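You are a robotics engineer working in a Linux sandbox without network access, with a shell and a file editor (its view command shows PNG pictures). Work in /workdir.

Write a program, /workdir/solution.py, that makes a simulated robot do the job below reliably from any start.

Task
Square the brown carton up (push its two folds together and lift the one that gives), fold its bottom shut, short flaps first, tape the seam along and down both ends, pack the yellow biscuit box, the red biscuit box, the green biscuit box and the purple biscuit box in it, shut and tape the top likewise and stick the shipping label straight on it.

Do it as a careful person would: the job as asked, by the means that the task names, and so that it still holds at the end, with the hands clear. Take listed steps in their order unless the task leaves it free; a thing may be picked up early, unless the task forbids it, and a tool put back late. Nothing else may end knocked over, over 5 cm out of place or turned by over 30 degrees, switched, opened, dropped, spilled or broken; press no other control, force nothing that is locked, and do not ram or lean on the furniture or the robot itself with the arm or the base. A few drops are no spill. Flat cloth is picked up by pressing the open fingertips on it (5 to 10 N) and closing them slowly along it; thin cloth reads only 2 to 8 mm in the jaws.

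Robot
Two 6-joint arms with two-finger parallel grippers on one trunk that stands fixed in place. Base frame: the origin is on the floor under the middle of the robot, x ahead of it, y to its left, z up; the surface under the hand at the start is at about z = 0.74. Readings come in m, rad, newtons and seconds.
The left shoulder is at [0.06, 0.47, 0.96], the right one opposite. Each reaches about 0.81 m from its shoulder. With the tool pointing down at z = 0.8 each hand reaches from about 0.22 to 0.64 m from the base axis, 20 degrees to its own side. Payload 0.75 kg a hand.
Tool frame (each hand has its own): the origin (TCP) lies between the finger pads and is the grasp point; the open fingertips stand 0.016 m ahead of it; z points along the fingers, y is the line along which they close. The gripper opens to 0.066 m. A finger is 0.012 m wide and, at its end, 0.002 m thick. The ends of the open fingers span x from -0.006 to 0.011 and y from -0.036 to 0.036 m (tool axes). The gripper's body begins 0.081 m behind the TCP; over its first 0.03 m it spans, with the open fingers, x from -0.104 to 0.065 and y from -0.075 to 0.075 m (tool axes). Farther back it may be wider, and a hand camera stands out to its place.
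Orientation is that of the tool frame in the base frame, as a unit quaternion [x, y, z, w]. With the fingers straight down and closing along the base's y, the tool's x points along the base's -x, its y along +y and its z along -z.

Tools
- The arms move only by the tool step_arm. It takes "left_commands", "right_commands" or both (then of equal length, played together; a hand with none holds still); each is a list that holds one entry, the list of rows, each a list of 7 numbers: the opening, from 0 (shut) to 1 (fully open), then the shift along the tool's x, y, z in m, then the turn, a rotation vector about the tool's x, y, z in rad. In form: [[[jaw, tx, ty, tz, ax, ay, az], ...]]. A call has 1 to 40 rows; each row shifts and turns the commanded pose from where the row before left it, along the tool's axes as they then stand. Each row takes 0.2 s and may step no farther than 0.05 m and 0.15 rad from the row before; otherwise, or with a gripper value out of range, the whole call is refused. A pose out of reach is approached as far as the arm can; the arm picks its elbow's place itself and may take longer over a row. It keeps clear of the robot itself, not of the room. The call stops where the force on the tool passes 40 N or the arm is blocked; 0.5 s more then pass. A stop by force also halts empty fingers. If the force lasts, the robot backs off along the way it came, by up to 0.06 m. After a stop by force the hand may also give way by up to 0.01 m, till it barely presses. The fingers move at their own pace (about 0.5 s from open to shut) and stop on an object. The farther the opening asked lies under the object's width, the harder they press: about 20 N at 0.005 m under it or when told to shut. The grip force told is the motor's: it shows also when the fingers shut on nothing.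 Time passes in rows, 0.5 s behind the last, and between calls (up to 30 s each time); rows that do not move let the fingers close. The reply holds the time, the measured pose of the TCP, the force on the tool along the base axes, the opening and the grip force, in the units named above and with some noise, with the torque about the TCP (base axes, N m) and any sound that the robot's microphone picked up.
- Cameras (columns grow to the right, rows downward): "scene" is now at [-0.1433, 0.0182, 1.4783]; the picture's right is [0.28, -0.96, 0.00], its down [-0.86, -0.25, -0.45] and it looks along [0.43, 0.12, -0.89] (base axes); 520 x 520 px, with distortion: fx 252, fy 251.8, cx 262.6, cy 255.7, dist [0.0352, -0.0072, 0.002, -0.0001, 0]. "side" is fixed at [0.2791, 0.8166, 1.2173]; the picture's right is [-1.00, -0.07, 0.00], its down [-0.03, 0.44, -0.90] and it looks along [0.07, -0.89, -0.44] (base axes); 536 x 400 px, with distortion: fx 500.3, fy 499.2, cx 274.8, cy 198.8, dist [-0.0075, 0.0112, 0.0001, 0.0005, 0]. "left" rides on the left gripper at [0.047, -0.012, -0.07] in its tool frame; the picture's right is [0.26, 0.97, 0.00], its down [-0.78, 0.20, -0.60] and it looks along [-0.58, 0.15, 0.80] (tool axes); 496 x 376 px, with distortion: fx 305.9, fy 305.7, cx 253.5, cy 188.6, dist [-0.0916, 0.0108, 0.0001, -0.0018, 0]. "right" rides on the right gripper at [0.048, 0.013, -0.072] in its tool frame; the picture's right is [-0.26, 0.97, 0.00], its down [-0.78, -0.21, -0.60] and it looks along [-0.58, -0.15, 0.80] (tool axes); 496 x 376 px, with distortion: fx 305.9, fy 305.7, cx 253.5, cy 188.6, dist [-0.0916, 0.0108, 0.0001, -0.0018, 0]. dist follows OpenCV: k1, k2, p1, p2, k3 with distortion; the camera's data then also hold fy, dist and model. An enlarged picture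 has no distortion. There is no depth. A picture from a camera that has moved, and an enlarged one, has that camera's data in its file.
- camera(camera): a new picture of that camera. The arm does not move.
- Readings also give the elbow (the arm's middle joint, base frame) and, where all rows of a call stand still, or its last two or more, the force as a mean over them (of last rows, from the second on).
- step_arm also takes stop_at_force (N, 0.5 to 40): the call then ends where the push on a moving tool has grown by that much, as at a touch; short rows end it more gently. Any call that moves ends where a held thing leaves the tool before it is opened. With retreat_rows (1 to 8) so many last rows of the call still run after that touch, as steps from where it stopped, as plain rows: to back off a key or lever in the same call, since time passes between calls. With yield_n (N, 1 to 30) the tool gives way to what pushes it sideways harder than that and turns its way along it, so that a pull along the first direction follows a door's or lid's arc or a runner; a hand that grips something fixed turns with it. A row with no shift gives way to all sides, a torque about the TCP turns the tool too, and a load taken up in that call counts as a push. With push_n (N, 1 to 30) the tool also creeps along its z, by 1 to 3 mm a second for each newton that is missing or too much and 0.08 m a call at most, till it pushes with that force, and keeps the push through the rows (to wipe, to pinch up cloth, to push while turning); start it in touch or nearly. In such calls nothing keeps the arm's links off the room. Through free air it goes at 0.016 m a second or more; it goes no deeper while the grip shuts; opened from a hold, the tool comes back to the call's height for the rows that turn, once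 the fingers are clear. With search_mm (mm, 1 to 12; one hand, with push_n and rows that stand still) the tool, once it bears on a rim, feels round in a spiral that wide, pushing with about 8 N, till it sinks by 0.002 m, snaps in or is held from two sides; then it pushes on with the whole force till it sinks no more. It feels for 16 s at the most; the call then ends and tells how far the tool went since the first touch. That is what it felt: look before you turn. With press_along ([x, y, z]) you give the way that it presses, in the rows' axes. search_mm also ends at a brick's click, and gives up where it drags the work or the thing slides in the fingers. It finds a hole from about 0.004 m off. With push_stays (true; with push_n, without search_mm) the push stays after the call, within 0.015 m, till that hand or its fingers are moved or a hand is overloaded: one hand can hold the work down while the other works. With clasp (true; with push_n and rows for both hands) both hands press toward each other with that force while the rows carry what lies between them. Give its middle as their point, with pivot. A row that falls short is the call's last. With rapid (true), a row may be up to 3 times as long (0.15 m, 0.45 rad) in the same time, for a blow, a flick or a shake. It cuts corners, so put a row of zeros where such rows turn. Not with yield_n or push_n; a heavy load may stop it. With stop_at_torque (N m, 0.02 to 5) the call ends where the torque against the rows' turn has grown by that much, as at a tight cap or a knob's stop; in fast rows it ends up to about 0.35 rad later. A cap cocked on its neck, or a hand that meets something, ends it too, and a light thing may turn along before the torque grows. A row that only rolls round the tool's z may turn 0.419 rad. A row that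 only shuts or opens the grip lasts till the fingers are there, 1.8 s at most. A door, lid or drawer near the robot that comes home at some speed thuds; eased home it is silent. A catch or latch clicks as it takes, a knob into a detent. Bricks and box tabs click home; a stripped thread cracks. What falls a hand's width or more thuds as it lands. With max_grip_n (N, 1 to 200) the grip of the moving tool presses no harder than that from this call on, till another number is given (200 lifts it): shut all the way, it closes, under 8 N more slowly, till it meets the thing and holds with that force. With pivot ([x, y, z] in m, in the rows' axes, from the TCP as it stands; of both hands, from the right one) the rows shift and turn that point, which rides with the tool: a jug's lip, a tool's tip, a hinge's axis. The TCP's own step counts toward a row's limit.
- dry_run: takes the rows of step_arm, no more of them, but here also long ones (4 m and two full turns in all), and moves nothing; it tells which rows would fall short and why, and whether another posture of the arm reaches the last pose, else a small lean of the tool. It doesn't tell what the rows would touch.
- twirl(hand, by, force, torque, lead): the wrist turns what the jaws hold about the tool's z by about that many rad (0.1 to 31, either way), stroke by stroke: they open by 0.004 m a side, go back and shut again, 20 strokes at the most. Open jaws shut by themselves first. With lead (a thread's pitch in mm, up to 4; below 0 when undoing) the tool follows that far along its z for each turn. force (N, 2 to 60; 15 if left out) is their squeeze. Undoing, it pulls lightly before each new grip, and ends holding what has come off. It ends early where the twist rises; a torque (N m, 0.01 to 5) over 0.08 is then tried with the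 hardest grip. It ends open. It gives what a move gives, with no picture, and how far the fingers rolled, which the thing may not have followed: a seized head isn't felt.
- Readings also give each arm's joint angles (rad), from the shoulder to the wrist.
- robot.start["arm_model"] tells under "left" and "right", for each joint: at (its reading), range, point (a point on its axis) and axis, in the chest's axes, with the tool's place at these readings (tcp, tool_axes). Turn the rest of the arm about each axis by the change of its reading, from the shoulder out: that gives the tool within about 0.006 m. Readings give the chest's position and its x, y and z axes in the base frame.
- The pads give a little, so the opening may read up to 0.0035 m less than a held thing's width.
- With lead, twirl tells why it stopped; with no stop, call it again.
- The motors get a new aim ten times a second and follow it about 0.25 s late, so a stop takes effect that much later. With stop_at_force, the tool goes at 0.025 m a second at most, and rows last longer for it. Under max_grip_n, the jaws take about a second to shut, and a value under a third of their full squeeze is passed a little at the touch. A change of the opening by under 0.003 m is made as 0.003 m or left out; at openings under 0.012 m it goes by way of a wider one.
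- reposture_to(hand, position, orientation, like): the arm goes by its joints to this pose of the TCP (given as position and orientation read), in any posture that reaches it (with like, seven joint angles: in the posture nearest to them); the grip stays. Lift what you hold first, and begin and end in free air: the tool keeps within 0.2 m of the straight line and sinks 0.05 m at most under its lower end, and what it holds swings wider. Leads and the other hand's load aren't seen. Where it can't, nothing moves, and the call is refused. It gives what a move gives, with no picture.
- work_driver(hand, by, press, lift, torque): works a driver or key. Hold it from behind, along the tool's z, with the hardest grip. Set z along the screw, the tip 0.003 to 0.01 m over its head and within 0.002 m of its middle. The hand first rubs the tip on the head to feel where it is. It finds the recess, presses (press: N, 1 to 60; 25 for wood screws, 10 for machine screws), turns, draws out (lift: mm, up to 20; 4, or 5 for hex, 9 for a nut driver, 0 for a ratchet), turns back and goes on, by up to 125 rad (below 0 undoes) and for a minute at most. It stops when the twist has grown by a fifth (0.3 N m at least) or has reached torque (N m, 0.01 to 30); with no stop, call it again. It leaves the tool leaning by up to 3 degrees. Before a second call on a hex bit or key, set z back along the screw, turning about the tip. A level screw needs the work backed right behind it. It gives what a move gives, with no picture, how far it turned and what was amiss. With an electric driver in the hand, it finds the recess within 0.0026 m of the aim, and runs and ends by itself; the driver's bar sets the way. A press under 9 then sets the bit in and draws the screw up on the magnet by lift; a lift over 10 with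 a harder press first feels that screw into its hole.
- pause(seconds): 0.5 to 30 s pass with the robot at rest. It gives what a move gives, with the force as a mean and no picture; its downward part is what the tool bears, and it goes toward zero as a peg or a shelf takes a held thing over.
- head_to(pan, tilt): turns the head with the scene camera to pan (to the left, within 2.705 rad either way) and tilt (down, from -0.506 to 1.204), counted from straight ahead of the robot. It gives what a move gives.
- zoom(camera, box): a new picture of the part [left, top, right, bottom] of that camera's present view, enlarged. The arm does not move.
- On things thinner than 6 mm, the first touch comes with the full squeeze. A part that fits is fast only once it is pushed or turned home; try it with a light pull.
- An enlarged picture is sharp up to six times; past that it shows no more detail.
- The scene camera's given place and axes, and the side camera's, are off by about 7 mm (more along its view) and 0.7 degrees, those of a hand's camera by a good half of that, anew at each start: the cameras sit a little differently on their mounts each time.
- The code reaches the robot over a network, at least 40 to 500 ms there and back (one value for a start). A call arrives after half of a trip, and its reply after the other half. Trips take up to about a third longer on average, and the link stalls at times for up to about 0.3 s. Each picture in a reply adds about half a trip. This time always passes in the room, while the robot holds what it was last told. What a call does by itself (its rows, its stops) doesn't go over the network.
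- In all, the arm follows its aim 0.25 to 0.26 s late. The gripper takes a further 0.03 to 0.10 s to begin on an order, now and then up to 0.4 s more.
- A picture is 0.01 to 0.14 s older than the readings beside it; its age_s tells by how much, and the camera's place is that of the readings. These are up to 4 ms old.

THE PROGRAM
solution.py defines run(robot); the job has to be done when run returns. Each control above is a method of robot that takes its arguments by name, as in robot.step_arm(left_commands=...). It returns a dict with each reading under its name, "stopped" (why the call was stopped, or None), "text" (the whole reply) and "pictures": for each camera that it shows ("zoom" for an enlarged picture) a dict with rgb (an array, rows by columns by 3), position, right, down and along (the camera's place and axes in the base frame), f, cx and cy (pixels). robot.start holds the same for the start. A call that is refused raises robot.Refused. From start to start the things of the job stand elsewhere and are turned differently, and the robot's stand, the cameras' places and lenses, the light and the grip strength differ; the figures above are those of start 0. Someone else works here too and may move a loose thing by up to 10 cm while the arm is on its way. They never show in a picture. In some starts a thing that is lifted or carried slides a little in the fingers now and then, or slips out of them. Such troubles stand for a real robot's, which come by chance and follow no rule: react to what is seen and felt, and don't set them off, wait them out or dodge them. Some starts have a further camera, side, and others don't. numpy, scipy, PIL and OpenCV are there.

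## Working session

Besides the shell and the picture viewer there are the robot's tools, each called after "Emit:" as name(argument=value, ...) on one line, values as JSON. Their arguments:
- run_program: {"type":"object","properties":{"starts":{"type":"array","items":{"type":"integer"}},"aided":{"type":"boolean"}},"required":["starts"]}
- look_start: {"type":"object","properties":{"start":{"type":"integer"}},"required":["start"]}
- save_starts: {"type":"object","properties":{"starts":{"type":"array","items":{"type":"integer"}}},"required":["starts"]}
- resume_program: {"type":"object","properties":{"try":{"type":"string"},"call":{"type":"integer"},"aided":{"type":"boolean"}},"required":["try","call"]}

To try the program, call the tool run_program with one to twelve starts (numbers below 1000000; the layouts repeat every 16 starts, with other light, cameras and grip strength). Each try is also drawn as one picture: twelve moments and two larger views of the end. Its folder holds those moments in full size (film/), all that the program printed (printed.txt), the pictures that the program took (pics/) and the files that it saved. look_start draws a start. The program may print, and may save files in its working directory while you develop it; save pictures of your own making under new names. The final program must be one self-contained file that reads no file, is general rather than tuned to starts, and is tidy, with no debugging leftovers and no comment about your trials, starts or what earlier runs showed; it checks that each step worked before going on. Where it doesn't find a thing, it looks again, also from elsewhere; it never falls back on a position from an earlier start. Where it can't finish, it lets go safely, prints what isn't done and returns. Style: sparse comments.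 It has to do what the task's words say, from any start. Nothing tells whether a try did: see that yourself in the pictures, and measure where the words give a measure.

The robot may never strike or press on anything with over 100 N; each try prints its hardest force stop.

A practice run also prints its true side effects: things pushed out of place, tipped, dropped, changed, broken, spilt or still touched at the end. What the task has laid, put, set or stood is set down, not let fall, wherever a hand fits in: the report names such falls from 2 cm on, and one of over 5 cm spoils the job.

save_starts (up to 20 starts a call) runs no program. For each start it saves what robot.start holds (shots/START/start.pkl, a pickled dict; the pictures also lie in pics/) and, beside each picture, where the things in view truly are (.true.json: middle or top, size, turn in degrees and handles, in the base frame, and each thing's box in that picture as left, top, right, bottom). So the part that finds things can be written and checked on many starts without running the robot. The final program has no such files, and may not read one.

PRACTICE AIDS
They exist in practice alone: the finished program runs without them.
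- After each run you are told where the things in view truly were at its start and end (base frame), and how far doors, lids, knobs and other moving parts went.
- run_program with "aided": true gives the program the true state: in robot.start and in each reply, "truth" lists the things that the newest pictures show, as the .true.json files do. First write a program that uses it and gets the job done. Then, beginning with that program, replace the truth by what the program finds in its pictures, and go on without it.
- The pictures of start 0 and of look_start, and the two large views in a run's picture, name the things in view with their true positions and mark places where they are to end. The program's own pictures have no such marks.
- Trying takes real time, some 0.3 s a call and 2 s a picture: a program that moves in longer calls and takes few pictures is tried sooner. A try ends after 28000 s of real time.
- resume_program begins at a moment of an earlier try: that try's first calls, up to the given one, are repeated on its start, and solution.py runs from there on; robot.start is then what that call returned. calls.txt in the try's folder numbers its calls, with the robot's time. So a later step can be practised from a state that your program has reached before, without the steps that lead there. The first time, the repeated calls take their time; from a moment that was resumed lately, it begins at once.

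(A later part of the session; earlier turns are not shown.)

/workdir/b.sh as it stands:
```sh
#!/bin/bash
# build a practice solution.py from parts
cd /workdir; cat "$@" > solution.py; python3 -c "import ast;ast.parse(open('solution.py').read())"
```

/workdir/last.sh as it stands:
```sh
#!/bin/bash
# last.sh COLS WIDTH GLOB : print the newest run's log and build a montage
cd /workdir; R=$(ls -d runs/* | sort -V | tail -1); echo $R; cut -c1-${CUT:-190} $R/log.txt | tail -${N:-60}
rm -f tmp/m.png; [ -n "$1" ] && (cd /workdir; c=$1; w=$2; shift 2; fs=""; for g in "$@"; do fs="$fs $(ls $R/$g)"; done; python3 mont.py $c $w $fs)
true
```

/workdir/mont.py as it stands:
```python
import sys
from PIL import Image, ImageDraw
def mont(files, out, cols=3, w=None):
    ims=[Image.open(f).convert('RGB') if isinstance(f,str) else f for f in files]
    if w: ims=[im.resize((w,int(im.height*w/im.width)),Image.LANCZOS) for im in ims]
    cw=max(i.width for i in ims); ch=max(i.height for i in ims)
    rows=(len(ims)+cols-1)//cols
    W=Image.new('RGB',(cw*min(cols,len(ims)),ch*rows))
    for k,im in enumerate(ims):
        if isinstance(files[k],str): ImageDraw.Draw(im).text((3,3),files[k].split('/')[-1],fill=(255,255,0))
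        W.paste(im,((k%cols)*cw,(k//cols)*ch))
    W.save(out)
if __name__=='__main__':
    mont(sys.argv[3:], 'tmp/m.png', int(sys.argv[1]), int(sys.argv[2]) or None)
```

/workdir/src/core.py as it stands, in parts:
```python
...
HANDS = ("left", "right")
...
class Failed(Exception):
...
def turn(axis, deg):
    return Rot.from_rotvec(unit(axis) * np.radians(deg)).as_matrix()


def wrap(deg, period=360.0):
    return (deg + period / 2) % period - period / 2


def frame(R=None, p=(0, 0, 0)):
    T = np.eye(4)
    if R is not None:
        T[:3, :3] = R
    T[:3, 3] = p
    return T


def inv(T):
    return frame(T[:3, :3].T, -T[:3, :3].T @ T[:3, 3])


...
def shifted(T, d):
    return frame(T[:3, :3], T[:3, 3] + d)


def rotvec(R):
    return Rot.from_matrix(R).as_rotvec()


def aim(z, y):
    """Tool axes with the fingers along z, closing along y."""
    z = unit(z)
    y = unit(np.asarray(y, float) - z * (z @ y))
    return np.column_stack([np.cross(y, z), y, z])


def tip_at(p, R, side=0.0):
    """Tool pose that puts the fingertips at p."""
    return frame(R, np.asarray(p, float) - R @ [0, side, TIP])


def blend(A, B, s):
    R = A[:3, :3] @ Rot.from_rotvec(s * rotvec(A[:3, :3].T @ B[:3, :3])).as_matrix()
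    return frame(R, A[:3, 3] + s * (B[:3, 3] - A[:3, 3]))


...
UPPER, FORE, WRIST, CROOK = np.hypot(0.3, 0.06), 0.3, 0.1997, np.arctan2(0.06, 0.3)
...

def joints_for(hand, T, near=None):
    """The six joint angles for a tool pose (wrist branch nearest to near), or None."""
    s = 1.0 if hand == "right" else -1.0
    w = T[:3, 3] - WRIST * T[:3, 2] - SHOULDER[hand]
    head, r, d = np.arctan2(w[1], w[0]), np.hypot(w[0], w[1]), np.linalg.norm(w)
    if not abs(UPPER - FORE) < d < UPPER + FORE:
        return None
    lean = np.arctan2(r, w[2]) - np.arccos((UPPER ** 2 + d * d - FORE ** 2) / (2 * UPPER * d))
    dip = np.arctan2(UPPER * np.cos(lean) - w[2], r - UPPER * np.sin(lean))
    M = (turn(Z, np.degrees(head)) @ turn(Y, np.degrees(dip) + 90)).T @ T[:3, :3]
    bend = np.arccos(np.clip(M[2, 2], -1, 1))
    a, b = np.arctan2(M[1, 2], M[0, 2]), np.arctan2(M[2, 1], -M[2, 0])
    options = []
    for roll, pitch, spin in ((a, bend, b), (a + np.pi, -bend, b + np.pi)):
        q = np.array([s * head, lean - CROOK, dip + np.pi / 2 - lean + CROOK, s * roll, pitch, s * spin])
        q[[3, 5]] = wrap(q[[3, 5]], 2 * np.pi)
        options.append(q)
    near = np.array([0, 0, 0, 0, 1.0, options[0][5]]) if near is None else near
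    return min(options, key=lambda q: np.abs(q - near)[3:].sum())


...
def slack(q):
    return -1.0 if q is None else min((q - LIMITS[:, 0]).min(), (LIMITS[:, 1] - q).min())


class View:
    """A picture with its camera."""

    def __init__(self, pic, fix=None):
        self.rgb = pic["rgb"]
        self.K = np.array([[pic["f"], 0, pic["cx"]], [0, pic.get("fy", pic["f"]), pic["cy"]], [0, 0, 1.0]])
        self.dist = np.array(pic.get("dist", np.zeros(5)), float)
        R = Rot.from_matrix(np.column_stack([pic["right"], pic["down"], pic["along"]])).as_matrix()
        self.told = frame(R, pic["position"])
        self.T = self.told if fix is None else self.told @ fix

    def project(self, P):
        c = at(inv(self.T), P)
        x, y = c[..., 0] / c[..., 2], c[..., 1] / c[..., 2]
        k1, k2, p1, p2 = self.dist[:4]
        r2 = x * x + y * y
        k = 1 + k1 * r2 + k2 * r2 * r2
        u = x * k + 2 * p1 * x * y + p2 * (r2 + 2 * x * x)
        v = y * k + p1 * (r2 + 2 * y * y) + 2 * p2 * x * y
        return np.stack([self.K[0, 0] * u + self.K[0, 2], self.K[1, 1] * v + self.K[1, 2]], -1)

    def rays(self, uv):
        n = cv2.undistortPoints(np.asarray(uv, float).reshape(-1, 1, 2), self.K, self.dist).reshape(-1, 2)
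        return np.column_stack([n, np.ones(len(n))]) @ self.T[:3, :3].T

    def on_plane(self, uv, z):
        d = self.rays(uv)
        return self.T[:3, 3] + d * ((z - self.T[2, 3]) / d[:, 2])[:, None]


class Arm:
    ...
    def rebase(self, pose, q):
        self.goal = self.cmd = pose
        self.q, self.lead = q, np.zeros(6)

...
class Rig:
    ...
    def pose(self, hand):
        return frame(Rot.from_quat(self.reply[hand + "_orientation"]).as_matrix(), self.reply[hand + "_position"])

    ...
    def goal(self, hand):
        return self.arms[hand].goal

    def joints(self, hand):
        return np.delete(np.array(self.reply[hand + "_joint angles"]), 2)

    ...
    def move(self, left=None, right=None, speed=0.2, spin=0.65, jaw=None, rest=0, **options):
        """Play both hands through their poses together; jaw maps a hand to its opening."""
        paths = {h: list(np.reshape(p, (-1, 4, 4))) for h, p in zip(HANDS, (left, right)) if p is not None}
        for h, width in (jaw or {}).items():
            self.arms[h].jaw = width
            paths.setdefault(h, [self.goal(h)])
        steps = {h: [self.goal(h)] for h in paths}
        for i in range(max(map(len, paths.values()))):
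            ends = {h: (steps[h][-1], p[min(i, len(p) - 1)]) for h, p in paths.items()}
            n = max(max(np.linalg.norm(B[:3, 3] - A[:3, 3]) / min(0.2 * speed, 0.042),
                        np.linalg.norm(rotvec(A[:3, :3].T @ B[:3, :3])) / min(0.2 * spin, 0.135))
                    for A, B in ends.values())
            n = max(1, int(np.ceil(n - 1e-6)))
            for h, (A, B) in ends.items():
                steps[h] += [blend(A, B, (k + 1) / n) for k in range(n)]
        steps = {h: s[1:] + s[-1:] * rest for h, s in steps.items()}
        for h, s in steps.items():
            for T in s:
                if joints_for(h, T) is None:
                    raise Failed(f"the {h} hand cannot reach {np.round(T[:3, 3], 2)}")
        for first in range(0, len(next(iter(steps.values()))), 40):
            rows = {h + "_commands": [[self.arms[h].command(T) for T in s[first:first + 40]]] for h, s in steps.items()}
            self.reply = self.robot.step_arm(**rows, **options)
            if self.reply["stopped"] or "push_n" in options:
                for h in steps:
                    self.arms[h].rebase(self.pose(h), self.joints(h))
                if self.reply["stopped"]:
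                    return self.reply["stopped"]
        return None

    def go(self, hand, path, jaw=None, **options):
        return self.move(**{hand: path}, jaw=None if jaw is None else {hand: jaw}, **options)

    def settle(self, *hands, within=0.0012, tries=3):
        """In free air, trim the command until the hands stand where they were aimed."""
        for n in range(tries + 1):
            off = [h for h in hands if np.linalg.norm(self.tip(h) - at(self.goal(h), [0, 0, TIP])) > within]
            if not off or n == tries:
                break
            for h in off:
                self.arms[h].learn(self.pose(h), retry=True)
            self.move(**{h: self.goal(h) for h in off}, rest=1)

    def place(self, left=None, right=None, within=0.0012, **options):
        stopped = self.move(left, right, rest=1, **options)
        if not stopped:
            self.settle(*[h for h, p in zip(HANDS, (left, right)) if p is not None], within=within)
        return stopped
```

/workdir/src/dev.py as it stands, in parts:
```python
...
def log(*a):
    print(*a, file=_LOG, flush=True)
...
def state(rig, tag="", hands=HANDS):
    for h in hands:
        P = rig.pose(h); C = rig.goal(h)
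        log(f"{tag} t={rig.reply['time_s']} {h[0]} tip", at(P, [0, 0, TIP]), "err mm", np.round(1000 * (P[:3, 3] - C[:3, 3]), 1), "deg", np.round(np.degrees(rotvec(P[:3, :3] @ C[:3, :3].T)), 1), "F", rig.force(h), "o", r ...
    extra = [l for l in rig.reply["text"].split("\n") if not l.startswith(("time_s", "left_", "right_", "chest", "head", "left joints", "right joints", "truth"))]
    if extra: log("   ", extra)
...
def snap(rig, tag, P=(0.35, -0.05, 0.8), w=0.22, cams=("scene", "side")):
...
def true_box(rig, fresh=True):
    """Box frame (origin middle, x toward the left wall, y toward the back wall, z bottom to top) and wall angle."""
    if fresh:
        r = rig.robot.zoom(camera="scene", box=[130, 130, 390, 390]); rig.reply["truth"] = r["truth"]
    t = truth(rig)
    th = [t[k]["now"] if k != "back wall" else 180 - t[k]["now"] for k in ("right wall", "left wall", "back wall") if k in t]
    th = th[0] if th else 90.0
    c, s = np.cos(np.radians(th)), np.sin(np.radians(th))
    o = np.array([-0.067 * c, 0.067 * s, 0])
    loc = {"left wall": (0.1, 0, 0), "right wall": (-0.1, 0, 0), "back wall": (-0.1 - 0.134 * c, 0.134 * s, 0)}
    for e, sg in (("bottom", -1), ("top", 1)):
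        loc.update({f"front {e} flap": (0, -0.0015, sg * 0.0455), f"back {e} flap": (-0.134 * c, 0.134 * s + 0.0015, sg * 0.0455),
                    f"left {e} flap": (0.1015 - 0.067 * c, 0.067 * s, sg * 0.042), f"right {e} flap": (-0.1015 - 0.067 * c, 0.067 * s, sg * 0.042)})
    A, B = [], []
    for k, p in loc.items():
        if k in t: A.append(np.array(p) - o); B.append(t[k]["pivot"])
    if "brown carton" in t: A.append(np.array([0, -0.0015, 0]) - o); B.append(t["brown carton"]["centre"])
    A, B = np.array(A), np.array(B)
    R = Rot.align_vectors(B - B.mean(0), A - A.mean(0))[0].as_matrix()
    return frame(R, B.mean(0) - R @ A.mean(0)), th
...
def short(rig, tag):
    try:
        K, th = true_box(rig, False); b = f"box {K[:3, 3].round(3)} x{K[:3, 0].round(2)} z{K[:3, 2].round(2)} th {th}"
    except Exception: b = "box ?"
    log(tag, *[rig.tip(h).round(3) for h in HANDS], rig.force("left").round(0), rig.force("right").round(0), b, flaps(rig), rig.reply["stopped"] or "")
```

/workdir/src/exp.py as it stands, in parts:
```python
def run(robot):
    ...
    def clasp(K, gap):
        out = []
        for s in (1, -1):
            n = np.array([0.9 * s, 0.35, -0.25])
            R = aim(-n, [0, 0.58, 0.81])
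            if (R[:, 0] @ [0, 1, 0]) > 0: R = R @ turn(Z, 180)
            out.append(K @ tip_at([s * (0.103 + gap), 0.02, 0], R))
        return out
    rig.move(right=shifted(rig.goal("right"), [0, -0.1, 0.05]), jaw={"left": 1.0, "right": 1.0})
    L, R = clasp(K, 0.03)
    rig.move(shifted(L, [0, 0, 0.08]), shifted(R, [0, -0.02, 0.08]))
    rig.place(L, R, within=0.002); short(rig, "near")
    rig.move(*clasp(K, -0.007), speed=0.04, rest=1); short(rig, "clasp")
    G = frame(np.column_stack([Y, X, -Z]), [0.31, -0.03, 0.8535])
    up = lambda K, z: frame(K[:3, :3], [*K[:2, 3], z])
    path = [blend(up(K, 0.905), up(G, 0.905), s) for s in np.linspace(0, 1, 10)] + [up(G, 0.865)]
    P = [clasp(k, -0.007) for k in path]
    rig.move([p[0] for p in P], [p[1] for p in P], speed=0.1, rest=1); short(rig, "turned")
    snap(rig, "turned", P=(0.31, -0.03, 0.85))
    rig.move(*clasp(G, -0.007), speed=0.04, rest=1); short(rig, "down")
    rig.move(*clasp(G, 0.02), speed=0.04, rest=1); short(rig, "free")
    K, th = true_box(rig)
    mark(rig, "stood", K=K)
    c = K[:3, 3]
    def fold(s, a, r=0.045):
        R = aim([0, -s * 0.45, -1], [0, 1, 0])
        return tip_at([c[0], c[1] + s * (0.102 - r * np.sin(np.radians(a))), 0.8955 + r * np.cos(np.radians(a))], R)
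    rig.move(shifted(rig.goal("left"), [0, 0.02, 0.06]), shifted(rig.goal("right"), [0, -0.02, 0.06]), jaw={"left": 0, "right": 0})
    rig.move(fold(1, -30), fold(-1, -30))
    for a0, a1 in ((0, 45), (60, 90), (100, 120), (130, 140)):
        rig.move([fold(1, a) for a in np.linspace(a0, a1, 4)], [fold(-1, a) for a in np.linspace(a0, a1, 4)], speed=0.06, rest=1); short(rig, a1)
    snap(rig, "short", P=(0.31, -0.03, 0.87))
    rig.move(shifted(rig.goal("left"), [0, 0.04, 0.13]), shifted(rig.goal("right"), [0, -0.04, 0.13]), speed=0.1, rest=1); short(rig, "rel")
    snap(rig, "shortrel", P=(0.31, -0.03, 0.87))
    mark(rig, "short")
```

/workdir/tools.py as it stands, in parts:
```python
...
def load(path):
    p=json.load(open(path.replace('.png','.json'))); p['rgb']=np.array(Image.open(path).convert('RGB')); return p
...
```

View /workdir/tmp/m.png

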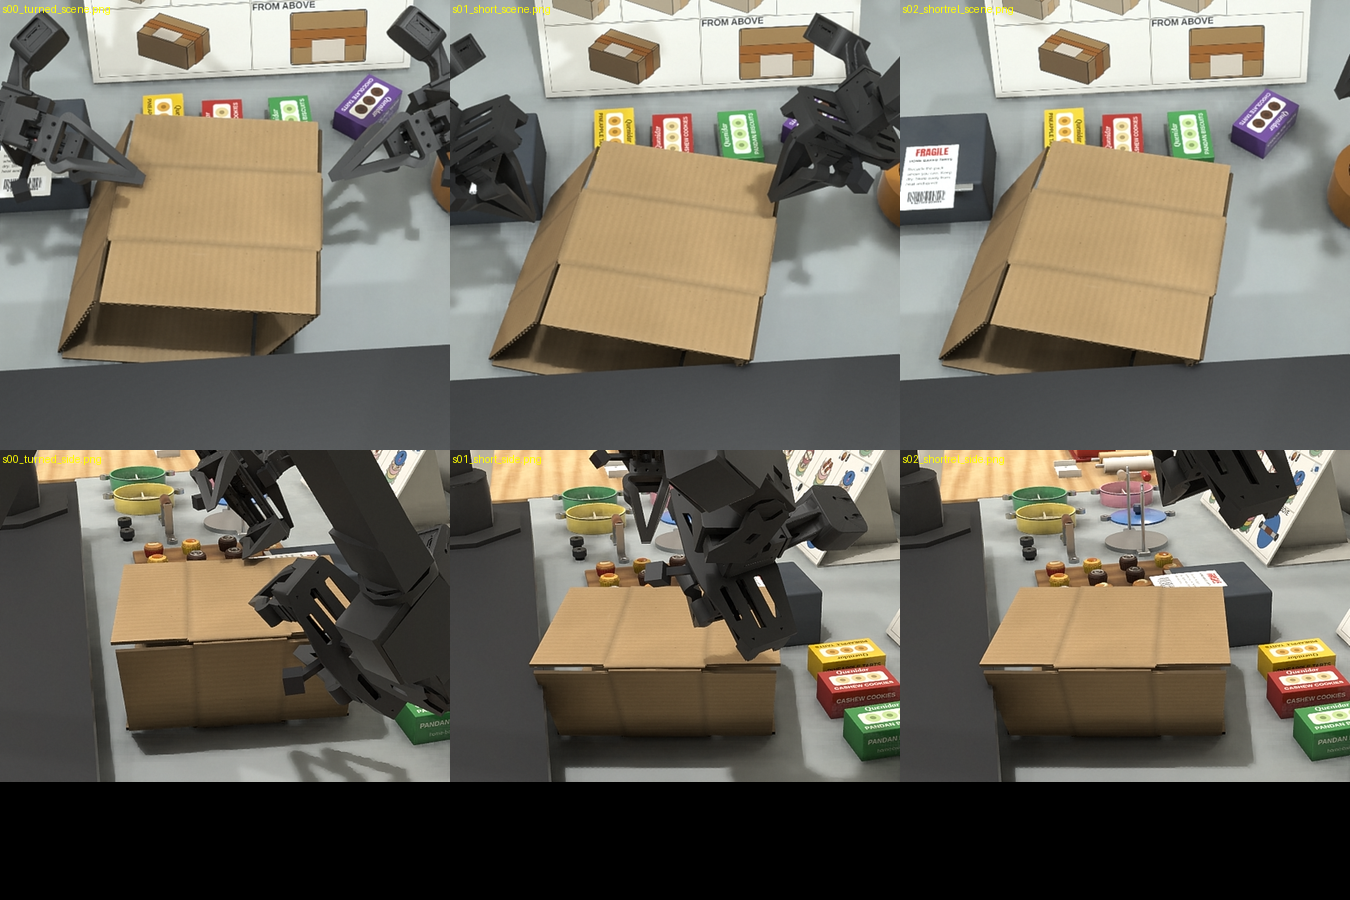

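```bash
cd /workdir && python3 - <<'EOF'
import pickle,sys,types
src=open('src/core.py').read()
m=types.ModuleType('<run_path>'); exec(src,m.__dict__); sys.modules['<run_path>']=m
n,d,e=pickle.load(open('runs/018_start3/cp_rel.pkl','rb'))
for t in d['reply']['truth']:
    if 'carton' in t['name']: print({k:v for k,v in t.items() if k not in('moves','shut_open','box')})
EOF
```

```text
{'name': 'brown carton', 'centre': [0.338, 0.023, 0.742], 'size': [0.2, 0.091, 0.004], 'yaw': -94.0, 'tilt': 0, 'foot_top_z': [0.74, 0.743]}
{'name': 'brown carton inside', 'top': [0.298, 0.025, 0.811], 'size': [0.188, 0.123], 'yaw': -94.0}
{'name': 'brown carton back wall', 'centre': [0.336, 0.001, 0.879], 'axis': [-1.0, 0.07, 0.0], 'pivot': [0.329, -0.099, 0.877], 'now': 99.3}
{'name': 'brown carton back top flap', 'centre': [0.416, -0.005, 0.879], 'handles': [[0.442, -0.006, 0.879]], 'axis': [0.07, 1.0, 0.0], 'pivot': [0.382, -0.002, 0.879], 'now': -0.2}
{'name': 'brown carton back bottom flap', 'centre': [0.256, 0.007, 0.879], 'handles': [[0.228, -0.024, 0.879]], 'axis': [-0.07, -1.0, 0.0], 'pivot': [0.291, 0.004, 0.879], 'now': -0.0}
{'name': 'brown carton right wall', 'centre': [0.33, -0.09, 0.81], 'axis': [-1.0, 0.07, 0.0], 'pivot': [0.331, -0.077, 0.743], 'now': 80.7}
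{'name': 'brown carton right top flap', 'centre': [0.406, -0.095, 0.81], 'handles': [[0.432, -0.097, 0.81]], 'axis': [-0.01, -0.16, 0.99], 'pivot': [0.371, -0.093, 0.81], 'now': -0.0}
{'name': 'brown carton right bottom flap', 'centre': [0.254, -0.084, 0.81], 'handles': [[0.228, -0.079, 0.789]], 'axis': [0.01, 0.16, -0.99], 'pivot': [0.288, -0.087, 0.81], 'now': -0.0}
{'name': 'brown carton left wall', 'centre': [0.344, 0.113, 0.811], 'axis': [-1.0, 0.07, 0.0], 'pivot': [0.343, 0.101, 0.877], 'now': 80.7}
{'name': 'brown carton left top flap', 'centre': [0.42, 0.107, 0.81], 'handles': [[0.446, 0.105, 0.81]], 'axis': [0.01, 0.16, -0.99], 'pivot': [0.386, 0.11, 0.811], 'now': 1.3}
{'name': 'brown carton left bottom flap', 'centre': [0.268, 0.119, 0.811], 'handles': [[0.242, 0.117, 0.832]], 'axis': [-0.01, -0.16, 0.99], 'pivot': [0.303, 0.116, 0.811], 'now': -0.0}
```

```bash
cd /workdir && python3 - <<'EOF'
s=open('src/dev.py').read()
s=s.replace('"left wall": (0.1, 0, 0)','"left wall": (0.1 - 0.134 * c, 0.134 * s, 0)')
s=s.replace('''        if k in t: A.append(np.array(p) - o); B.append(t[k]["pivot"])
''','''        if k in t: A.append(np.array(p) - o); B.append(t[k]["pivot"])
        if k in t and k.endswith("wall"): A.append(np.array(p) - o - 0.06 * Z); B.append(t[k]["pivot"] + 0.06 * np.array(t[k]["axis"]))
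''')
open('src/dev.py','w').write(s)
EOF
./b.sh src/core.py src/dev.py src/exp.py
```

```text
(no output)
```

Emit:
resume_program(try="runs/018_start3", call=48, aided=true)

```text
start 3: the program ran to its end; ended at 92 s after 25 calls; force stops 0; side effects: none; picture: runs/020_start3/film.png
truly, at the start (base frame, m): brown carton middle [0.33, 0.002, 0.742], turned -90.0 degrees; yellow biscuit box middle [0.529, 0.051, 0.756], turned -179.0 degrees; brown carton inside top [0.29, 0.002, 0.811], turned -90.0 degrees; red biscuit box middle [0.515, -0.021, 0.756], turned -1.0 degrees; green biscuit box middle [0.515, -0.105, 0.756], turned 1.0 degrees; purple biscuit box middle [0.541, -0.204, 0.756], turned 139.0 degrees; shipping label middle [0.433, 0.2, 0.815], turned -90.0 degrees; brown carton back wall middle [0.33, -0.132, 0.75], turned to 178.0 degrees (shut 90.0, open 0.0); brown carton right wall middle [0.33, -0.165, 0.744], turned to 2.0 degrees (shut 90.0, open 0.0); brown carton back bottom flap middle [0.25, -0.132, 0.75], turned to 0.0 degrees (shut 90.0, open 0.0); brown carton back top flap middle [0.41, -0.132, 0.75], turned to 0.0 degrees (shut 90.0, open 0.0); brown carton right bottom flap middle [0.254, -0.165, 0.744], turned to -0.0 degrees (shut 90.0, open 0.0); brown carton right top flap middle [0.406, -0.165, 0.744], turned to -0.0 degrees (shut 90.0, open 0.0); brown carton left bottom flap middle [0.254, 0.035, 0.748], turned to 0.0 degrees (shut 90.0, open 0.0); brown carton front bottom flap middle [0.25, 0.002, 0.742], turned to 0.0 degrees (shut 90.0, open 0.0); red tape gun middle [0.383, -0.327, 0.769], turned 0.0 degrees
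truly, at the end (base frame, m): brown carton middle [0.347, 0.047, 0.742], turned -97.0 degrees; yellow biscuit box middle [0.529, 0.051, 0.756], turned -179.0 degrees; red biscuit box middle [0.515, -0.021, 0.756], turned -1.0 degrees; green biscuit box middle [0.515, -0.105, 0.756], turned 1.0 degrees; purple biscuit box middle [0.541, -0.204, 0.756], turned 139.0 degrees; shipping label middle [0.433, 0.2, 0.815], turned -90.0 degrees; brown carton back bottom flap middle [0.257, -0.019, 0.857], turned to -0.0 degrees (shut 90.0, open 0.0); brown carton back wall middle [0.337, -0.029, 0.857], turned to 124.7 degrees (shut 90.0, open 0.0); brown carton right bottom flap middle [0.253, -0.082, 0.798], turned to 0.1 degrees (shut 90.0, open 0.0); brown carton right wall middle [0.328, -0.092, 0.798], turned to 55.3 degrees (shut 90.0, open 0.0); brown carton back top flap middle [0.416, -0.039, 0.857], turned to -0.2 degrees (shut 90.0, open 0.0); brown carton right top flap middle [0.404, -0.102, 0.798], turned to -0.0 degrees (shut 90.0, open 0.0); chocolate tart middle [0.283, 0.337, 0.759], turned -90.0 degrees; brown carton left bottom flap middle [0.279, 0.119, 0.8], turned to 1.5 degrees (shut 90.0, open 0.0); cashew cookie middle [0.341, 0.337, 0.759], turned 4.0 degrees; baked pineapple tart middle [0.283, 0.395, 0.759], turned 4.0 degrees
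truly, parts that move: brown carton back wall turns from 90 (shut) to 0 (open) degrees: 178 at the start, 98.7 to 178 on the way, 124.7 at the end; brown carton right wall turns from 90 (shut) to 0 (open) degrees: 2 at the start, 2 to 81.3 on the way, 55.3 at the end; brown carton back bottom flap turns from 90 (shut) to 0 (open) degrees: 0 at the start, 0 to 0 on the way, -0 at the end; brown carton back top flap turns from 90 (shut) to 0 (open) degrees: 0 at the start, -0.2 to 0 on the way, -0.2 at the end; brown carton right bottom flap turns from 90 (shut) to 0 (open) degrees: -0 at the start, -0 to 0.1 on the way, 0.1 at the end; brown carton right top flap turns from 90 (shut) to 0 (open) degrees: -0 at the start, -0 to -0 on the way, -0 at the end; brown carton left bottom flap turns from 90 (shut) to 0 (open) degrees: 0 at the start, 0 to 1.5 on the way, 1.5 at the end; brown carton front bottom flap turns from 90 (shut) to 0 (open) degrees: 0 at the start, 0 to 1 on the way, 0.9 at the end
```

```bash
cd /workdir && CUT=260 N=40 ./last.sh 3 450 's0*scene*' 's0*side*'
```

```text
runs/020_start3
0 [0.31  0.264 0.972] [ 0.34  -0.004  0.909] [ 0. -1. -1.] [ 1.  2. -3.] box [0.337 0.012 0.811] x[0.07 1.   0.  ] z[ 1.   -0.07  0.  ] th 80.7 bb=-0 lb=-0 rb=-0 bt=-0 lt=1 rt=-0 
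near [0.293 0.184 0.856] [ 0.278 -0.111  0.854] [-0. -2.  4.] [ 4.  6. -5.] box [0.338 0.022 0.81 ] x[0.09 1.   0.  ] z[ 1.   -0.09 -0.  ] th 80.7 bb=-0 lb=-0 rb=-0 lt=1 rt=-0 
clasp [0.298 0.147 0.844] [ 0.296 -0.08   0.837] [-3.  5.  4.] [-5. -6.  2.] box [0.343 0.033 0.81 ] x[0.12 0.99 0.  ] z[ 0.99 -0.12  0.  ] th 80.9 bb=-0 fb=1 lb=1 rb=0 bt=-0 lt=1 rt=-0 
turned [0.342 0.155 0.914] [ 0.33  -0.084  0.89 ] [-0.  0. -6.] [ 0. -0. -5.] box [0.344 0.036 0.811] x[0.14 0.99 0.  ] z[ 0.99 -0.14  0.  ] th 80.7 bb=-0 lb=2 rb=0 bt=-0 lt=1 rt=-0 
down [0.352 0.158 0.913] [ 0.34  -0.087  0.894] [-6.  2.  2.] [-0.  4. -1.] box [0.344 0.036 0.811] x[0.14 0.99 0.  ] z[ 0.99 -0.14  0.  ] th 80.7 bb=-0 lb=2 rb=0 bt=-0 lt=1 rt=-0 
free [0.326 0.185 0.918] [ 0.306 -0.099  0.899] [ 5. -4. -4.] [ 6.  6. -3.] box [0.344 0.036 0.811] x[0.14 0.99 0.  ] z[ 0.99 -0.14  0.  ] th 80.7 bb=-0 lb=2 rb=0 bt=-0 lt=1 rt=-0 
## checkpoint stood: call 62
45 [0.304 0.196 0.94 ] [ 0.329 -0.045  0.908] [1. 1. 2.] [-1. -7.  2.] box [0.344 0.036 0.81 ] x[0.14 0.99 0.  ] z[ 0.99 -0.14  0.  ] th 80.7 bb=-0 fb=1 lb=2 rb=0 bt=-0 lt=1 rt=-0 
90 [0.328 0.182 0.9  ] [ 0.352 -0.041  0.876] [-6.  3. -0.] [-3. -7.  2.] box [0.341 0.012 0.801] x[0.14 0.99 0.  ] z[ 0.99 -0.14 -0.  ] th 58.5 bb=-0 lb=2 rb=0 bt=-0 ft=0 lt=1 rt=-0 
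120 [0.354 0.184 0.899] [ 0.379 -0.051  0.874] [-6.  2.  2.] [ 3.  8. -2.] box [0.341 0.011 0.801] x[0.14 0.99 0.01] z[ 0.99 -0.14 -0.  ] th 57.4 bb=-0 lb=2 rb=0 bt=-0 ft=0 lt=1 rt=-0 
140 [0.367 0.189 0.894] [ 0.379 -0.059  0.875] [-6.  2.  2.] [ 4.  8. -4.] box [0.342 0.009 0.799] x[0.13 0.99 0.  ] z[ 0.99 -0.13  0.  ] th 55.3 bb=-0 lb=2 rb=0 bt=-0 lt=1 rt=-0 
rel [0.261 0.273 0.999] [ 0.265 -0.085  0.974] [ 4. -3.  0.] [ 2.  8. -2.] box [0.342 0.009 0.799] x[0.13 0.99 0.  ] z[ 0.99 -0.13  0.  ] th 55.3 bb=-0 lb=2 rb=0 bt=-0 rt=-0 
## checkpoint short: call 73
```

View /workdir/tmp/m.png

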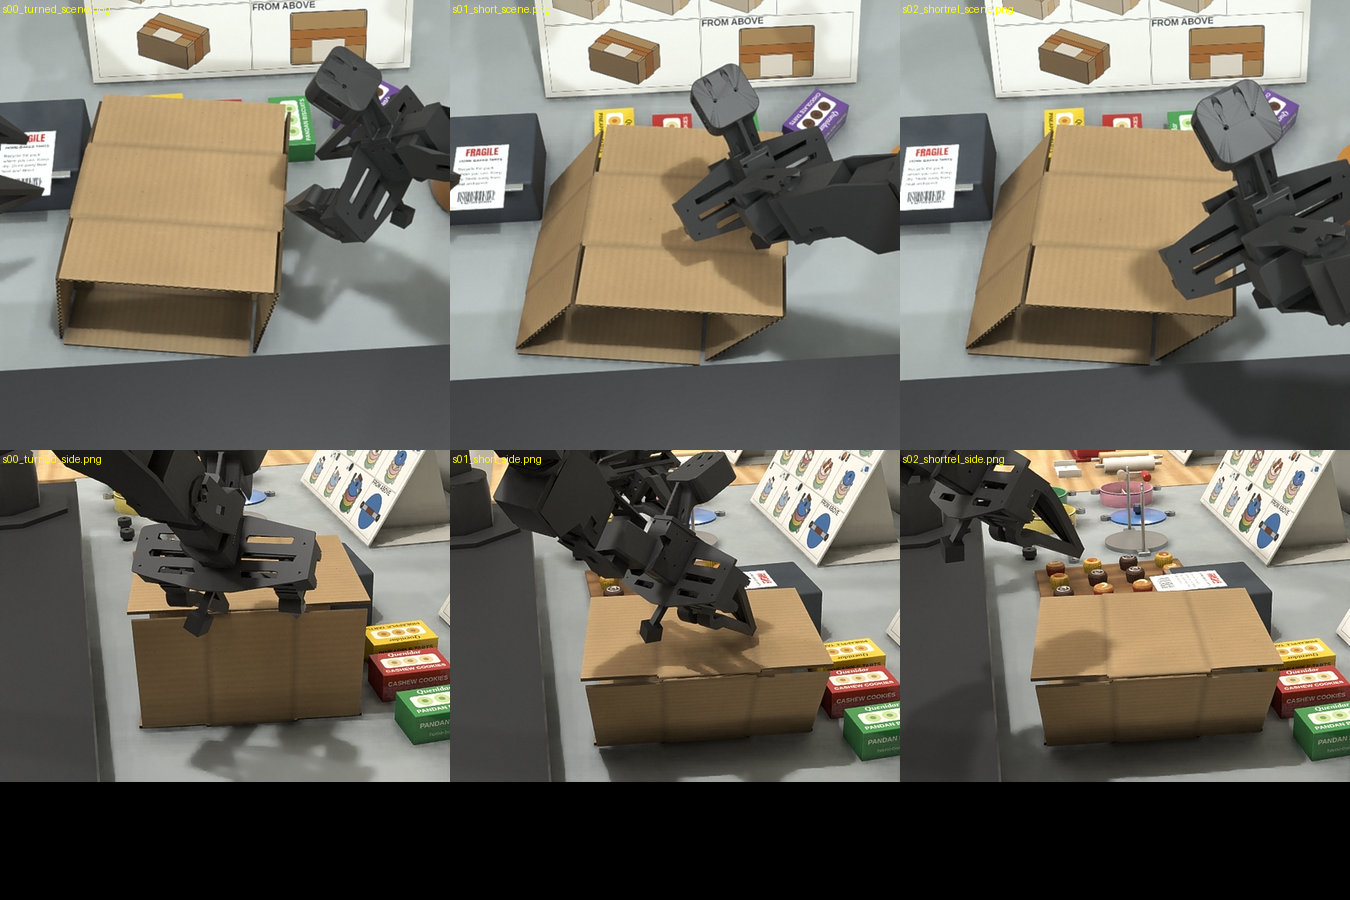

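```bash
cd /workdir && cat > tmp/ld.py <<'EOF'
import pickle,sys,types
src=open('/workdir/src/core.py').read()
m=types.ModuleType('<run_path>'); exec(src,m.__dict__); sys.modules['<run_path>']=m
globals().update({k:v for k,v in m.__dict__.items() if not k.startswith('__')})
np.set_printoptions(precision=3,suppress=True,linewidth=200)
def cp(n): return pickle.load(open('/workdir/runs/'+n,'rb'))
EOF
cat > tmp/a.py <<'EOF'
exec(open('tmp/ld.py').read())
for name in ('018_start3/cp_rel.pkl','020_start3/cp_stood.pkl','020_start3/cp_short.pkl'):
    n,d,e=cp(name); r=d['reply']
    for h in HANDS:
        a=d['arms'][h]; print(h,a.goal[:3,3],a.cmd[:3,3],r[h+'_position'],a.q,r[h+'_joint angles'])
n,d,e=cp('018_start3/cp_rel.pkl')
K=frame(np.array([[0.07,1,0],[0,0,1],[1,-0.07,0]]).T,[0.337,0.012,0.811]); K[:3,:3]=Rot.from_matrix(K[:3,:3]).as_matrix()
def clasp(K, gap):
    out = []
    for s in (1, -1):
        n = np.array([0.9 * s, 0.35, -0.25])
        R = aim(-n, [0, 0.58, 0.81])
        if (R[:, 0] @ [0, 1, 0]) > 0: R = R @ turn(Z, 180)
        out.append(K @ tip_at([s * (0.103 + gap), 0.02, 0], R))
    return out
for h,T in zip(HANDS,clasp(K,0.03)):
    q=d['arms'][h].q
    for s in np.linspace(0,1,7):
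        q=joints_for(h,blend(d['arms'][h].goal,shifted(T,[0,0,0.08]),s),q); print(h,q)
EOF
python3 tmp/a.py; cat runs/020_start3/calls.txt | tail -26 | tr '\n' ';'
```

```text
left [0.312 0.274 0.982] [0.313 0.275 0.986] [0.3097, 0.2756, 0.9839] [ 0.225 -0.219  2.277  0.877  1.077 -0.21 ] [0.215, -0.23, 0.0, 2.285, 0.885, 1.087, -0.223]
right [ 0.335 -0.005  0.928] [ 0.342 -0.008  0.935] [0.3395, -0.0074, 0.9247] [0.988 0.543 1.243 0.147 1.154 0.942] [0.984, 0.552, 0.0, 1.237, 0.129, 1.157, 0.956]
left [0.336 0.107 0.858] [0.34  0.125 0.861] [0.3229, 0.198, 0.9259] [ 0.485  0.656  1.922  1.529  1.296 -1.56 ] [0.454, -0.023, 0.0, 2.47, 1.71, 0.712, -2.328]
right [ 0.336 -0.167  0.858] [ 0.319 -0.192  0.854] [0.2996, -0.1085, 0.9104] [ 0.34   0.615  2.024 -1.721 -1.364  1.512] [0.969, 0.047, 0.0, 2.295, -1.239, -0.04, 1.124]
left [0.344 0.156 1.006] [0.365 0.174 1.019] [0.2525, 0.2832, 1.0077] [0.687 0.049 1.754 0.366 1.09  0.556] [0.59, -0.848, 0.0, 2.73, 0.782, 0.349, -0.827]
right [ 0.344 -0.084  1.006] [ 0.357 -0.117  0.99 ] [0.2524, -0.0889, 0.9835] [ 0.821  0.209  1.541 -2.822 -1.095 -2.425] [1.447, 0.054, 0.0, 2.047, -1.115, 0.93, 1.641]
left [ 0.225 -0.219  2.277  0.877  1.077 -0.21 ]
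left [ 0.3   -0.219  2.334  0.972  0.907 -0.594]
left [ 0.363 -0.193  2.389  1.15   0.762 -1.07 ]
left [ 0.413 -0.134  2.431  1.422  0.685 -1.656]
left [ 0.446 -0.041  2.449  1.712  0.705 -2.279]
left [ 0.467  0.077  2.435  1.906  0.8   -2.826]
left [0.478 0.203 2.385 1.979 0.917 3.013]
right [0.988 0.543 1.243 0.147 1.154 0.942]
right [1.016 0.387 1.53  0.011 0.867 0.736]
right [ 1.027  0.256  1.796 -0.13   0.559  0.562]
right [ 1.01   0.158  2.037 -0.323  0.234  0.443]
right [ 0.949  0.103  2.24  -0.164 -0.112 -0.052]
right [ 0.834  0.102  2.388 -0.514 -0.463 -0.089]
right [ 0.671  0.157  2.463 -0.768 -0.796 -0.292]
48 63.0 s zoom;49 63.1 s zoom;50 64.4 s step_arm;51 67.4 s step_arm;52 69.2 s step_arm;53 70.2 s step_arm;54 71.1 s step_arm;55 72.1 s step_arm;56 73.9 s step_arm;57 75.7 s step_arm;58 76.0 s zoom;59 76.3 s zoom;60 77.7 s step_arm;61 79.3 s step_arm;62 79.4 s zoom;63 80.9 s step_arm;64 82.6 s step_arm;65 83.4 s step_arm;66 85.0 s step_arm;67 86.6 s step_arm;68 88.2 s step_arm;69 88.5 s zoom;70 88.8 s zoom;71 91.2 s step_arm;72 91.3 s zoom;73 91.7 s zoom;
```

```bash
cd /workdir
python3 - <<'EOF'
s=open('src/core.py').read()
s=s.replace('''def joints_for(hand, T, near=None):
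    """The six joint angles for a tool pose (wrist branch nearest to near), or None."""
''','''def postures(hand, T):
    """The sets of six joint angles that give a tool pose, limits aside."""
''')
s=s.replace('''    if not abs(UPPER - FORE) < d < UPPER + FORE:
        return None
''','''    if not abs(UPPER - FORE) < d < UPPER + FORE:
        return []
''')
s=s.replace('''    near = np.array([0, 0, 0, 0, 1.0, options[0][5]]) if near is None else near
    return min(options, key=lambda q: np.abs(q - near)[3:].sum())
''','''    return options


def joints_for(hand, T, near):
    """The posture for T that follows on from near, or None."""
    options = [near + wrap(q - near, 2 * np.pi) for q in postures(hand, T)]
    return min(options, key=lambda q: np.abs(q - near)[3:].sum(), default=None)
''')
s=s.replace('''class View:''','''def between(A, B, step=0.02, swing=0.1):
    n = max(np.linalg.norm(B[:3, 3] - A[:3, 3]) / step, np.linalg.norm(rotvec(A[:3, :3].T @ B[:3, :3])) / swing)
    n = max(1, int(np.ceil(n - 1e-6)))
    return [blend(A, B, (k + 1) / n) for k in range(n)]


def margin(hand, path, q):
    """How far a path stays from the joint limits and a straight wrist, and its last posture."""
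    worst = 1.0
    for A, B in zip(path[:1] + path, path):
        for T in between(A, B):
            last, q = q, joints_for(hand, T, q)
            if q is None:
                return -1.0, last
            worst = min(worst, slack(q), abs(q[4]) - 0.12, 0.6 - np.abs(q - last).max())
    return worst, q


def best_posture(hand, path):
    """The posture to begin a path in, and the margin that it keeps."""
    rated = [(margin(hand, path, q)[0], q) for q in postures(hand, path[0])]
    return max(rated, key=lambda r: min(r[0], 0.25) - 0.02 * abs(r[1][3]), default=(-1.0, None))


class View:''')
s=s.replace('''            for T in s:
                if joints_for(h, T) is None:
                    raise Failed(f"the {h} hand cannot reach {np.round(T[:3, 3], 2)}")
''','''            q = self.arms[h].q
            for T in s:
                q = joints_for(h, T, q)
                if slack(q) < 0:
                    raise Failed(f"the {h} hand cannot reach {np.round(T[:3, 3], 2)}")
''')
s=s.replace('''            if self.reply["stopped"] or "push_n" in options:
''','''            for h in steps:
                D = inv(self.goal(h)) @ self.pose(h)
                if np.linalg.norm(D[:3, 3]) > 0.04 or np.linalg.norm(rotvec(D[:3, :3])) > 0.2:
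                    self.reply["stopped"] = self.reply["stopped"] or f"the {h} hand fell short"
            if self.reply["stopped"] or "push_n" in options:
''')
s=s.replace('''    def settle(self''','''    def enter(self, hand, path):
        """Through free air to the first pose of a path, in a posture that can follow all of it."""
        path = list(np.reshape(path, (-1, 4, 4)))
        room, q = best_posture(hand, path)
        if room < 0:
            raise Failed(f"the {hand} hand cannot follow its way from {np.round(path[0][:3, 3], 2)}")
        if margin(hand, [self.goal(hand)] + path, self.arms[hand].q)[0] > min(room - 0.02, 0.08):
            return self.go(hand, path[0], speed=0.21)
        self.reply = self.robot.reposture_to(hand=hand, position=path[0][:3, 3].tolist(), like=np.insert(q, 2, 0).tolist(),
                                             orientation=Rot.from_matrix(path[0][:3, :3]).as_quat().tolist())
        self.arms[hand].rebase(path[0], joints_for(hand, path[0], self.joints(hand)))

    def settle(self''')
open('src/core.py','w').write(s)
s=open('src/exp.py').read()
a=s.index('    rig.move(right=shifted(rig.goal("right"), [0, -0.1'); b=s.index('    snap(rig, "turned"')
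s=s[:a]+'''    G = frame(np.column_stack([Y, X, -Z]), [0.31, -0.03, 0.8535])
    up = lambda K, z: frame(K[:3, :3], [*K[:2, 3], z])
    path = [blend(up(K, 0.905), up(G, 0.905), s) for s in np.linspace(0, 1, 10)] + [up(G, 0.865)]
    P = [clasp(k, -0.007) for k in path]
    rig.move(right=shifted(rig.goal("right"), [0, -0.12, 0.08]), jaw={"left": 1.0, "right": 1.0})
    for i, h in enumerate(HANDS):
        way = [clasp(up(K, 0.92), 0.04)[i], clasp(K, 0.03)[i]] + [p[i] for p in P]
        log(best_posture(h, way)); rig.enter(h, way); state(rig, "enter", [h]); log(rig.joints(h))
        rig.go(h, rig.goal(h), rest=2); state(rig, "still", [h])
    rig.place(*clasp(K, 0.025), within=0.002); short(rig, "near")
    rig.move(*clasp(K, -0.007), speed=0.04, rest=1); short(rig, "clasp")
    rig.move([p[0] for p in P], [p[1] for p in P], speed=0.1, rest=1); short(rig, "turned")
'''+s[b:]
s=s.replace("    rig.move(fold(1, -30), fold(-1, -30))\n",'''    for h, sg in zip(HANDS, (1, -1)):
        rig.enter(h, [shifted(fold(sg, -30), [0, sg * 0.02, 0.03]), fold(sg, 0), fold(sg, 140)]); log(rig.joints(h))
    rig.move(fold(1, -30), fold(-1, -30))
''').replace("[0, 0.02, 0.06]","[0, 0.05, 0.1]").replace("[0, -0.02, 0.06]","[0, -0.05, 0.1]")
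open('src/exp.py','w').write(s)
EOF
./b.sh src/core.py src/dev.py src/exp.py
```

```text
(no output)
```

Emit:
resume_program(try="runs/018_start3", call=48, aided=true)

```text
start 3: the program crashed; ended at 93 s after 19 calls; force stops 0; side effects: none; picture: runs/021_start3/film.png
truly, at the start (base frame, m): brown carton middle [0.33, 0.002, 0.742], turned -90.0 degrees; yellow biscuit box middle [0.529, 0.051, 0.756], turned -179.0 degrees; brown carton inside top [0.29, 0.002, 0.811], turned -90.0 degrees; red biscuit box middle [0.515, -0.021, 0.756], turned -1.0 degrees; green biscuit box middle [0.515, -0.105, 0.756], turned 1.0 degrees; purple biscuit box middle [0.541, -0.204, 0.756], turned 139.0 degrees; shipping label middle [0.433, 0.2, 0.815], turned -90.0 degrees; brown carton back wall middle [0.33, -0.132, 0.75], turned to 178.0 degrees (shut 90.0, open 0.0); brown carton right wall middle [0.33, -0.165, 0.744], turned to 2.0 degrees (shut 90.0, open 0.0); brown carton back bottom flap middle [0.25, -0.132, 0.75], turned to 0.0 degrees (shut 90.0, open 0.0); brown carton back top flap middle [0.41, -0.132, 0.75], turned to 0.0 degrees (shut 90.0, open 0.0); brown carton right bottom flap middle [0.254, -0.165, 0.744], turned to -0.0 degrees (shut 90.0, open 0.0); brown carton right top flap middle [0.406, -0.165, 0.744], turned to -0.0 degrees (shut 90.0, open 0.0); brown carton left bottom flap middle [0.254, 0.035, 0.748], turned to 0.0 degrees (shut 90.0, open 0.0); brown carton front bottom flap middle [0.25, 0.002, 0.742], turned to 0.0 degrees (shut 90.0, open 0.0); red tape gun middle [0.383, -0.327, 0.769], turned 0.0 degrees
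truly, at the end (base frame, m): brown carton middle [0.331, 0.061, 0.742], turned -106.0 degrees; yellow biscuit box middle [0.529, 0.051, 0.756], turned -179.0 degrees; brown carton inside top [0.293, 0.071, 0.811], turned -106.0 degrees; red biscuit box middle [0.515, -0.021, 0.756], turned -1.0 degrees; green biscuit box middle [0.515, -0.105, 0.756], turned 1.0 degrees; purple biscuit box middle [0.541, -0.204, 0.756], turned 139.0 degrees; shipping label middle [0.433, 0.2, 0.815], turned -90.0 degrees; brown carton left bottom flap middle [0.274, 0.14, 0.799], turned to -0.0 degrees (shut 90.0, open 0.0); brown carton left wall middle [0.347, 0.12, 0.799], turned to 53.6 degrees (shut 90.0, open 0.0); brown carton right top flap middle [0.366, -0.096, 0.797], turned to 1.4 degrees (shut 90.0, open 0.0); brown carton left top flap middle [0.42, 0.099, 0.799], turned to 1.7 degrees (shut 90.0, open 0.0); brown carton back top flap middle [0.386, -0.038, 0.854], turned to -0.2 degrees (shut 90.0, open 0.0); brown carton back bottom flap middle [0.232, 0.005, 0.855], turned to -1.3 degrees (shut 90.0, open 0.0); brown carton back wall middle [0.309, -0.016, 0.854], turned to 126.4 degrees (shut 90.0, open 0.0); brown carton right wall middle [0.293, -0.076, 0.797], turned to 53.6 degrees (shut 90.0, open 0.0); red tape gun middle [0.383, -0.327, 0.769], turned 0.0 degrees
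truly, parts that move: brown carton back wall turns from 90 (shut) to 0 (open) degrees: 178 at the start, 99.3 to 178 on the way, 126.4 at the end; brown carton right wall turns from 90 (shut) to 0 (open) degrees: 2 at the start, 2 to 80.7 on the way, 53.6 at the end; brown carton back bottom flap turns from 90 (shut) to 0 (open) degrees: 0 at the start, -2.7 to 0 on the way, -1.3 at the end; brown carton back top flap turns from 90 (shut) to 0 (open) degrees: 0 at the start, -0.2 to 0 on the way, -0.2 at the end; brown carton right bottom flap turns from 90 (shut) to 0 (open) degrees: -0 at the start, -0 to -0 on the way, -0 at the end; brown carton right top flap turns from 90 (shut) to 0 (open) degrees: -0 at the start, -0 to 2.6 on the way, 1.4 at the end; brown carton left bottom flap turns from 90 (shut) to 0 (open) degrees: 0 at the start, 0 to 0 on the way, -0 at the end; brown carton front bottom flap turns from 90 (shut) to 0 (open) degrees: 0 at the start, 0 to 0.9 on the way, 0.9 at the end
Traceback (most recent call last):
  File "solution.py", line 419, in run
    rig.enter(h, [shifted(fold(sg, -30), [0, sg * 0.02, 0.03]), fold(sg, 0), fold(sg, 140)]); log(rig.joints(h))
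    ~~~~~~~~~^^^^^^^^^^^^^^^^^^^^^^^^^^^^^^^^^^^^^^^^^^^^^^^^^^^^^^^^^^^^^^^^^^^^^^^^^^^^^^^
  File "solution.py", line 280, in enter
    self.reply = self.robot.reposture_to(hand=hand, position=path[0][:3, 3].tolist(), like=np.insert(q, 2, 0).tolist(),
                 ~~~~~~~~~~~~~~~~~~~~~~~^^^^^^^^^^^^^^^^^^^^^^^^^^^^^^^^^^^^^^^^^^^^^^^^^^^^^^^^^^^^^^^^^^^^^^^^^^^^^^^
  File "solution.py", line 342, in call
    return f(**kw)
Refused: it found no way there; nothing moved
```

```bash
cd /workdir && CUT=260 N=40 ./last.sh 3 400 's0*scene*' 's0*side*'
```

```text
runs/021_start3
0 [0.31  0.264 0.972] [ 0.34  -0.004  0.909] [ 0. -1. -1.] [ 1.  2. -3.] box [0.337 0.012 0.811] x[0.07 1.   0.  ] z[ 1.   -0.07  0.  ] th 80.7 bb=-0 lb=-0 rb=-0 bt=-0 lt=1 rt=-0 
(np.float64(0.45924879178581113), array([ 0.4453,  0.0966,  2.3802, -1.278 , -0.8951,  0.0095]))
enter t=67.8 l tip [0.3496 0.1566 0.9373] err mm [ 2.3  2.2 -3. ] deg [0.4 0.3 0.6] F [ 0.4 -0.7  3.6] o 0.0659 0.0 
[ 0.442  0.103  2.381 -1.274 -0.887  0.009]
still t=69.0 l tip [0.3482 0.1567 0.9364] err mm [ 0.9  2.3 -3.9] deg [0.5 0.3 0.4] F [1.1 0.  1.7] o 0.0659 0.1 
(np.float64(0.4275326225335009), array([ 0.6419,  0.0405,  2.4738, -0.8802, -0.738 , -0.1683]))
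enter t=72.0 r tip [ 0.325  -0.1304  0.9292] err mm [ -1.6   0.6 -10. ] deg [-1.1  1.2 -0. ] F [ 5.2  5.2 -3.9] o 0.0659 0.0 
[ 0.651  0.063  2.473 -0.873 -0.726 -0.171]
still t=73.2 r tip [ 0.3228 -0.1304  0.9285] err mm [ -3.7   0.6 -10.6] deg [-1.3  1.5  0.4] F [ 3.   3.3 -6.2] o 0.0659 0.1 
near [0.346 0.139 0.832] [ 0.326 -0.116  0.83 ] [-1. -0. -5.] [ 4.  2. -6.] box [0.337 0.012 0.81 ] x[0.07 1.   0.  ] z[ 1.   -0.07  0.  ] th 80.7 lb=-0 rb=-0 bt=-0 lt=1 rt=-0 
clasp [0.347 0.111 0.83 ] [ 0.331 -0.088  0.827] [-5.  5.  4.] [-2. -8.  4.] box [0.343 0.012 0.811] x[-0.02  1.    0.  ] z[ 1.    0.02 -0.  ] th 80.6 bb=-0 lb=-0 rb=-0 bt=-0 lt=1 rt=-0 
turned [0.325 0.056 0.88 ] [ 0.33  -0.131  0.861] [-3. -3. 11.] [-6. -4.  4.] box [0.315 0.022 0.796] x[0.27 0.96 0.  ] z[ 0.96 -0.27 -0.  ] th 50.4 bb=-0 lb=-0 bt=-0 ft=-0 lt=4 rt=3 
down [0.324 0.053 0.872] [ 0.331 -0.131  0.85 ] [-4. -4. 15.] [-5. -3.  4.] box [0.314 0.019 0.794] x[ 0.27  0.96 -0.01] z[ 0.96 -0.27 -0.  ] th 45.4 bb=-3 lb=-0 bt=-0 ft=-0 lt=3 rt=2 
free [0.325 0.09  0.858] [ 0.324 -0.156  0.849] [ 6. -6.  0.] [ 6.  3. -6.] box [0.319 0.02  0.797] x[0.27 0.96 0.  ] z[ 0.96 -0.27  0.  ] th 51.2 bb=-1 fb=1 lb=-0 bt=-0 lt=2 rt=1 
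## checkpoint stood: call 64
[0.691 0.005 1.944 0.382 0.983 0.527]
```

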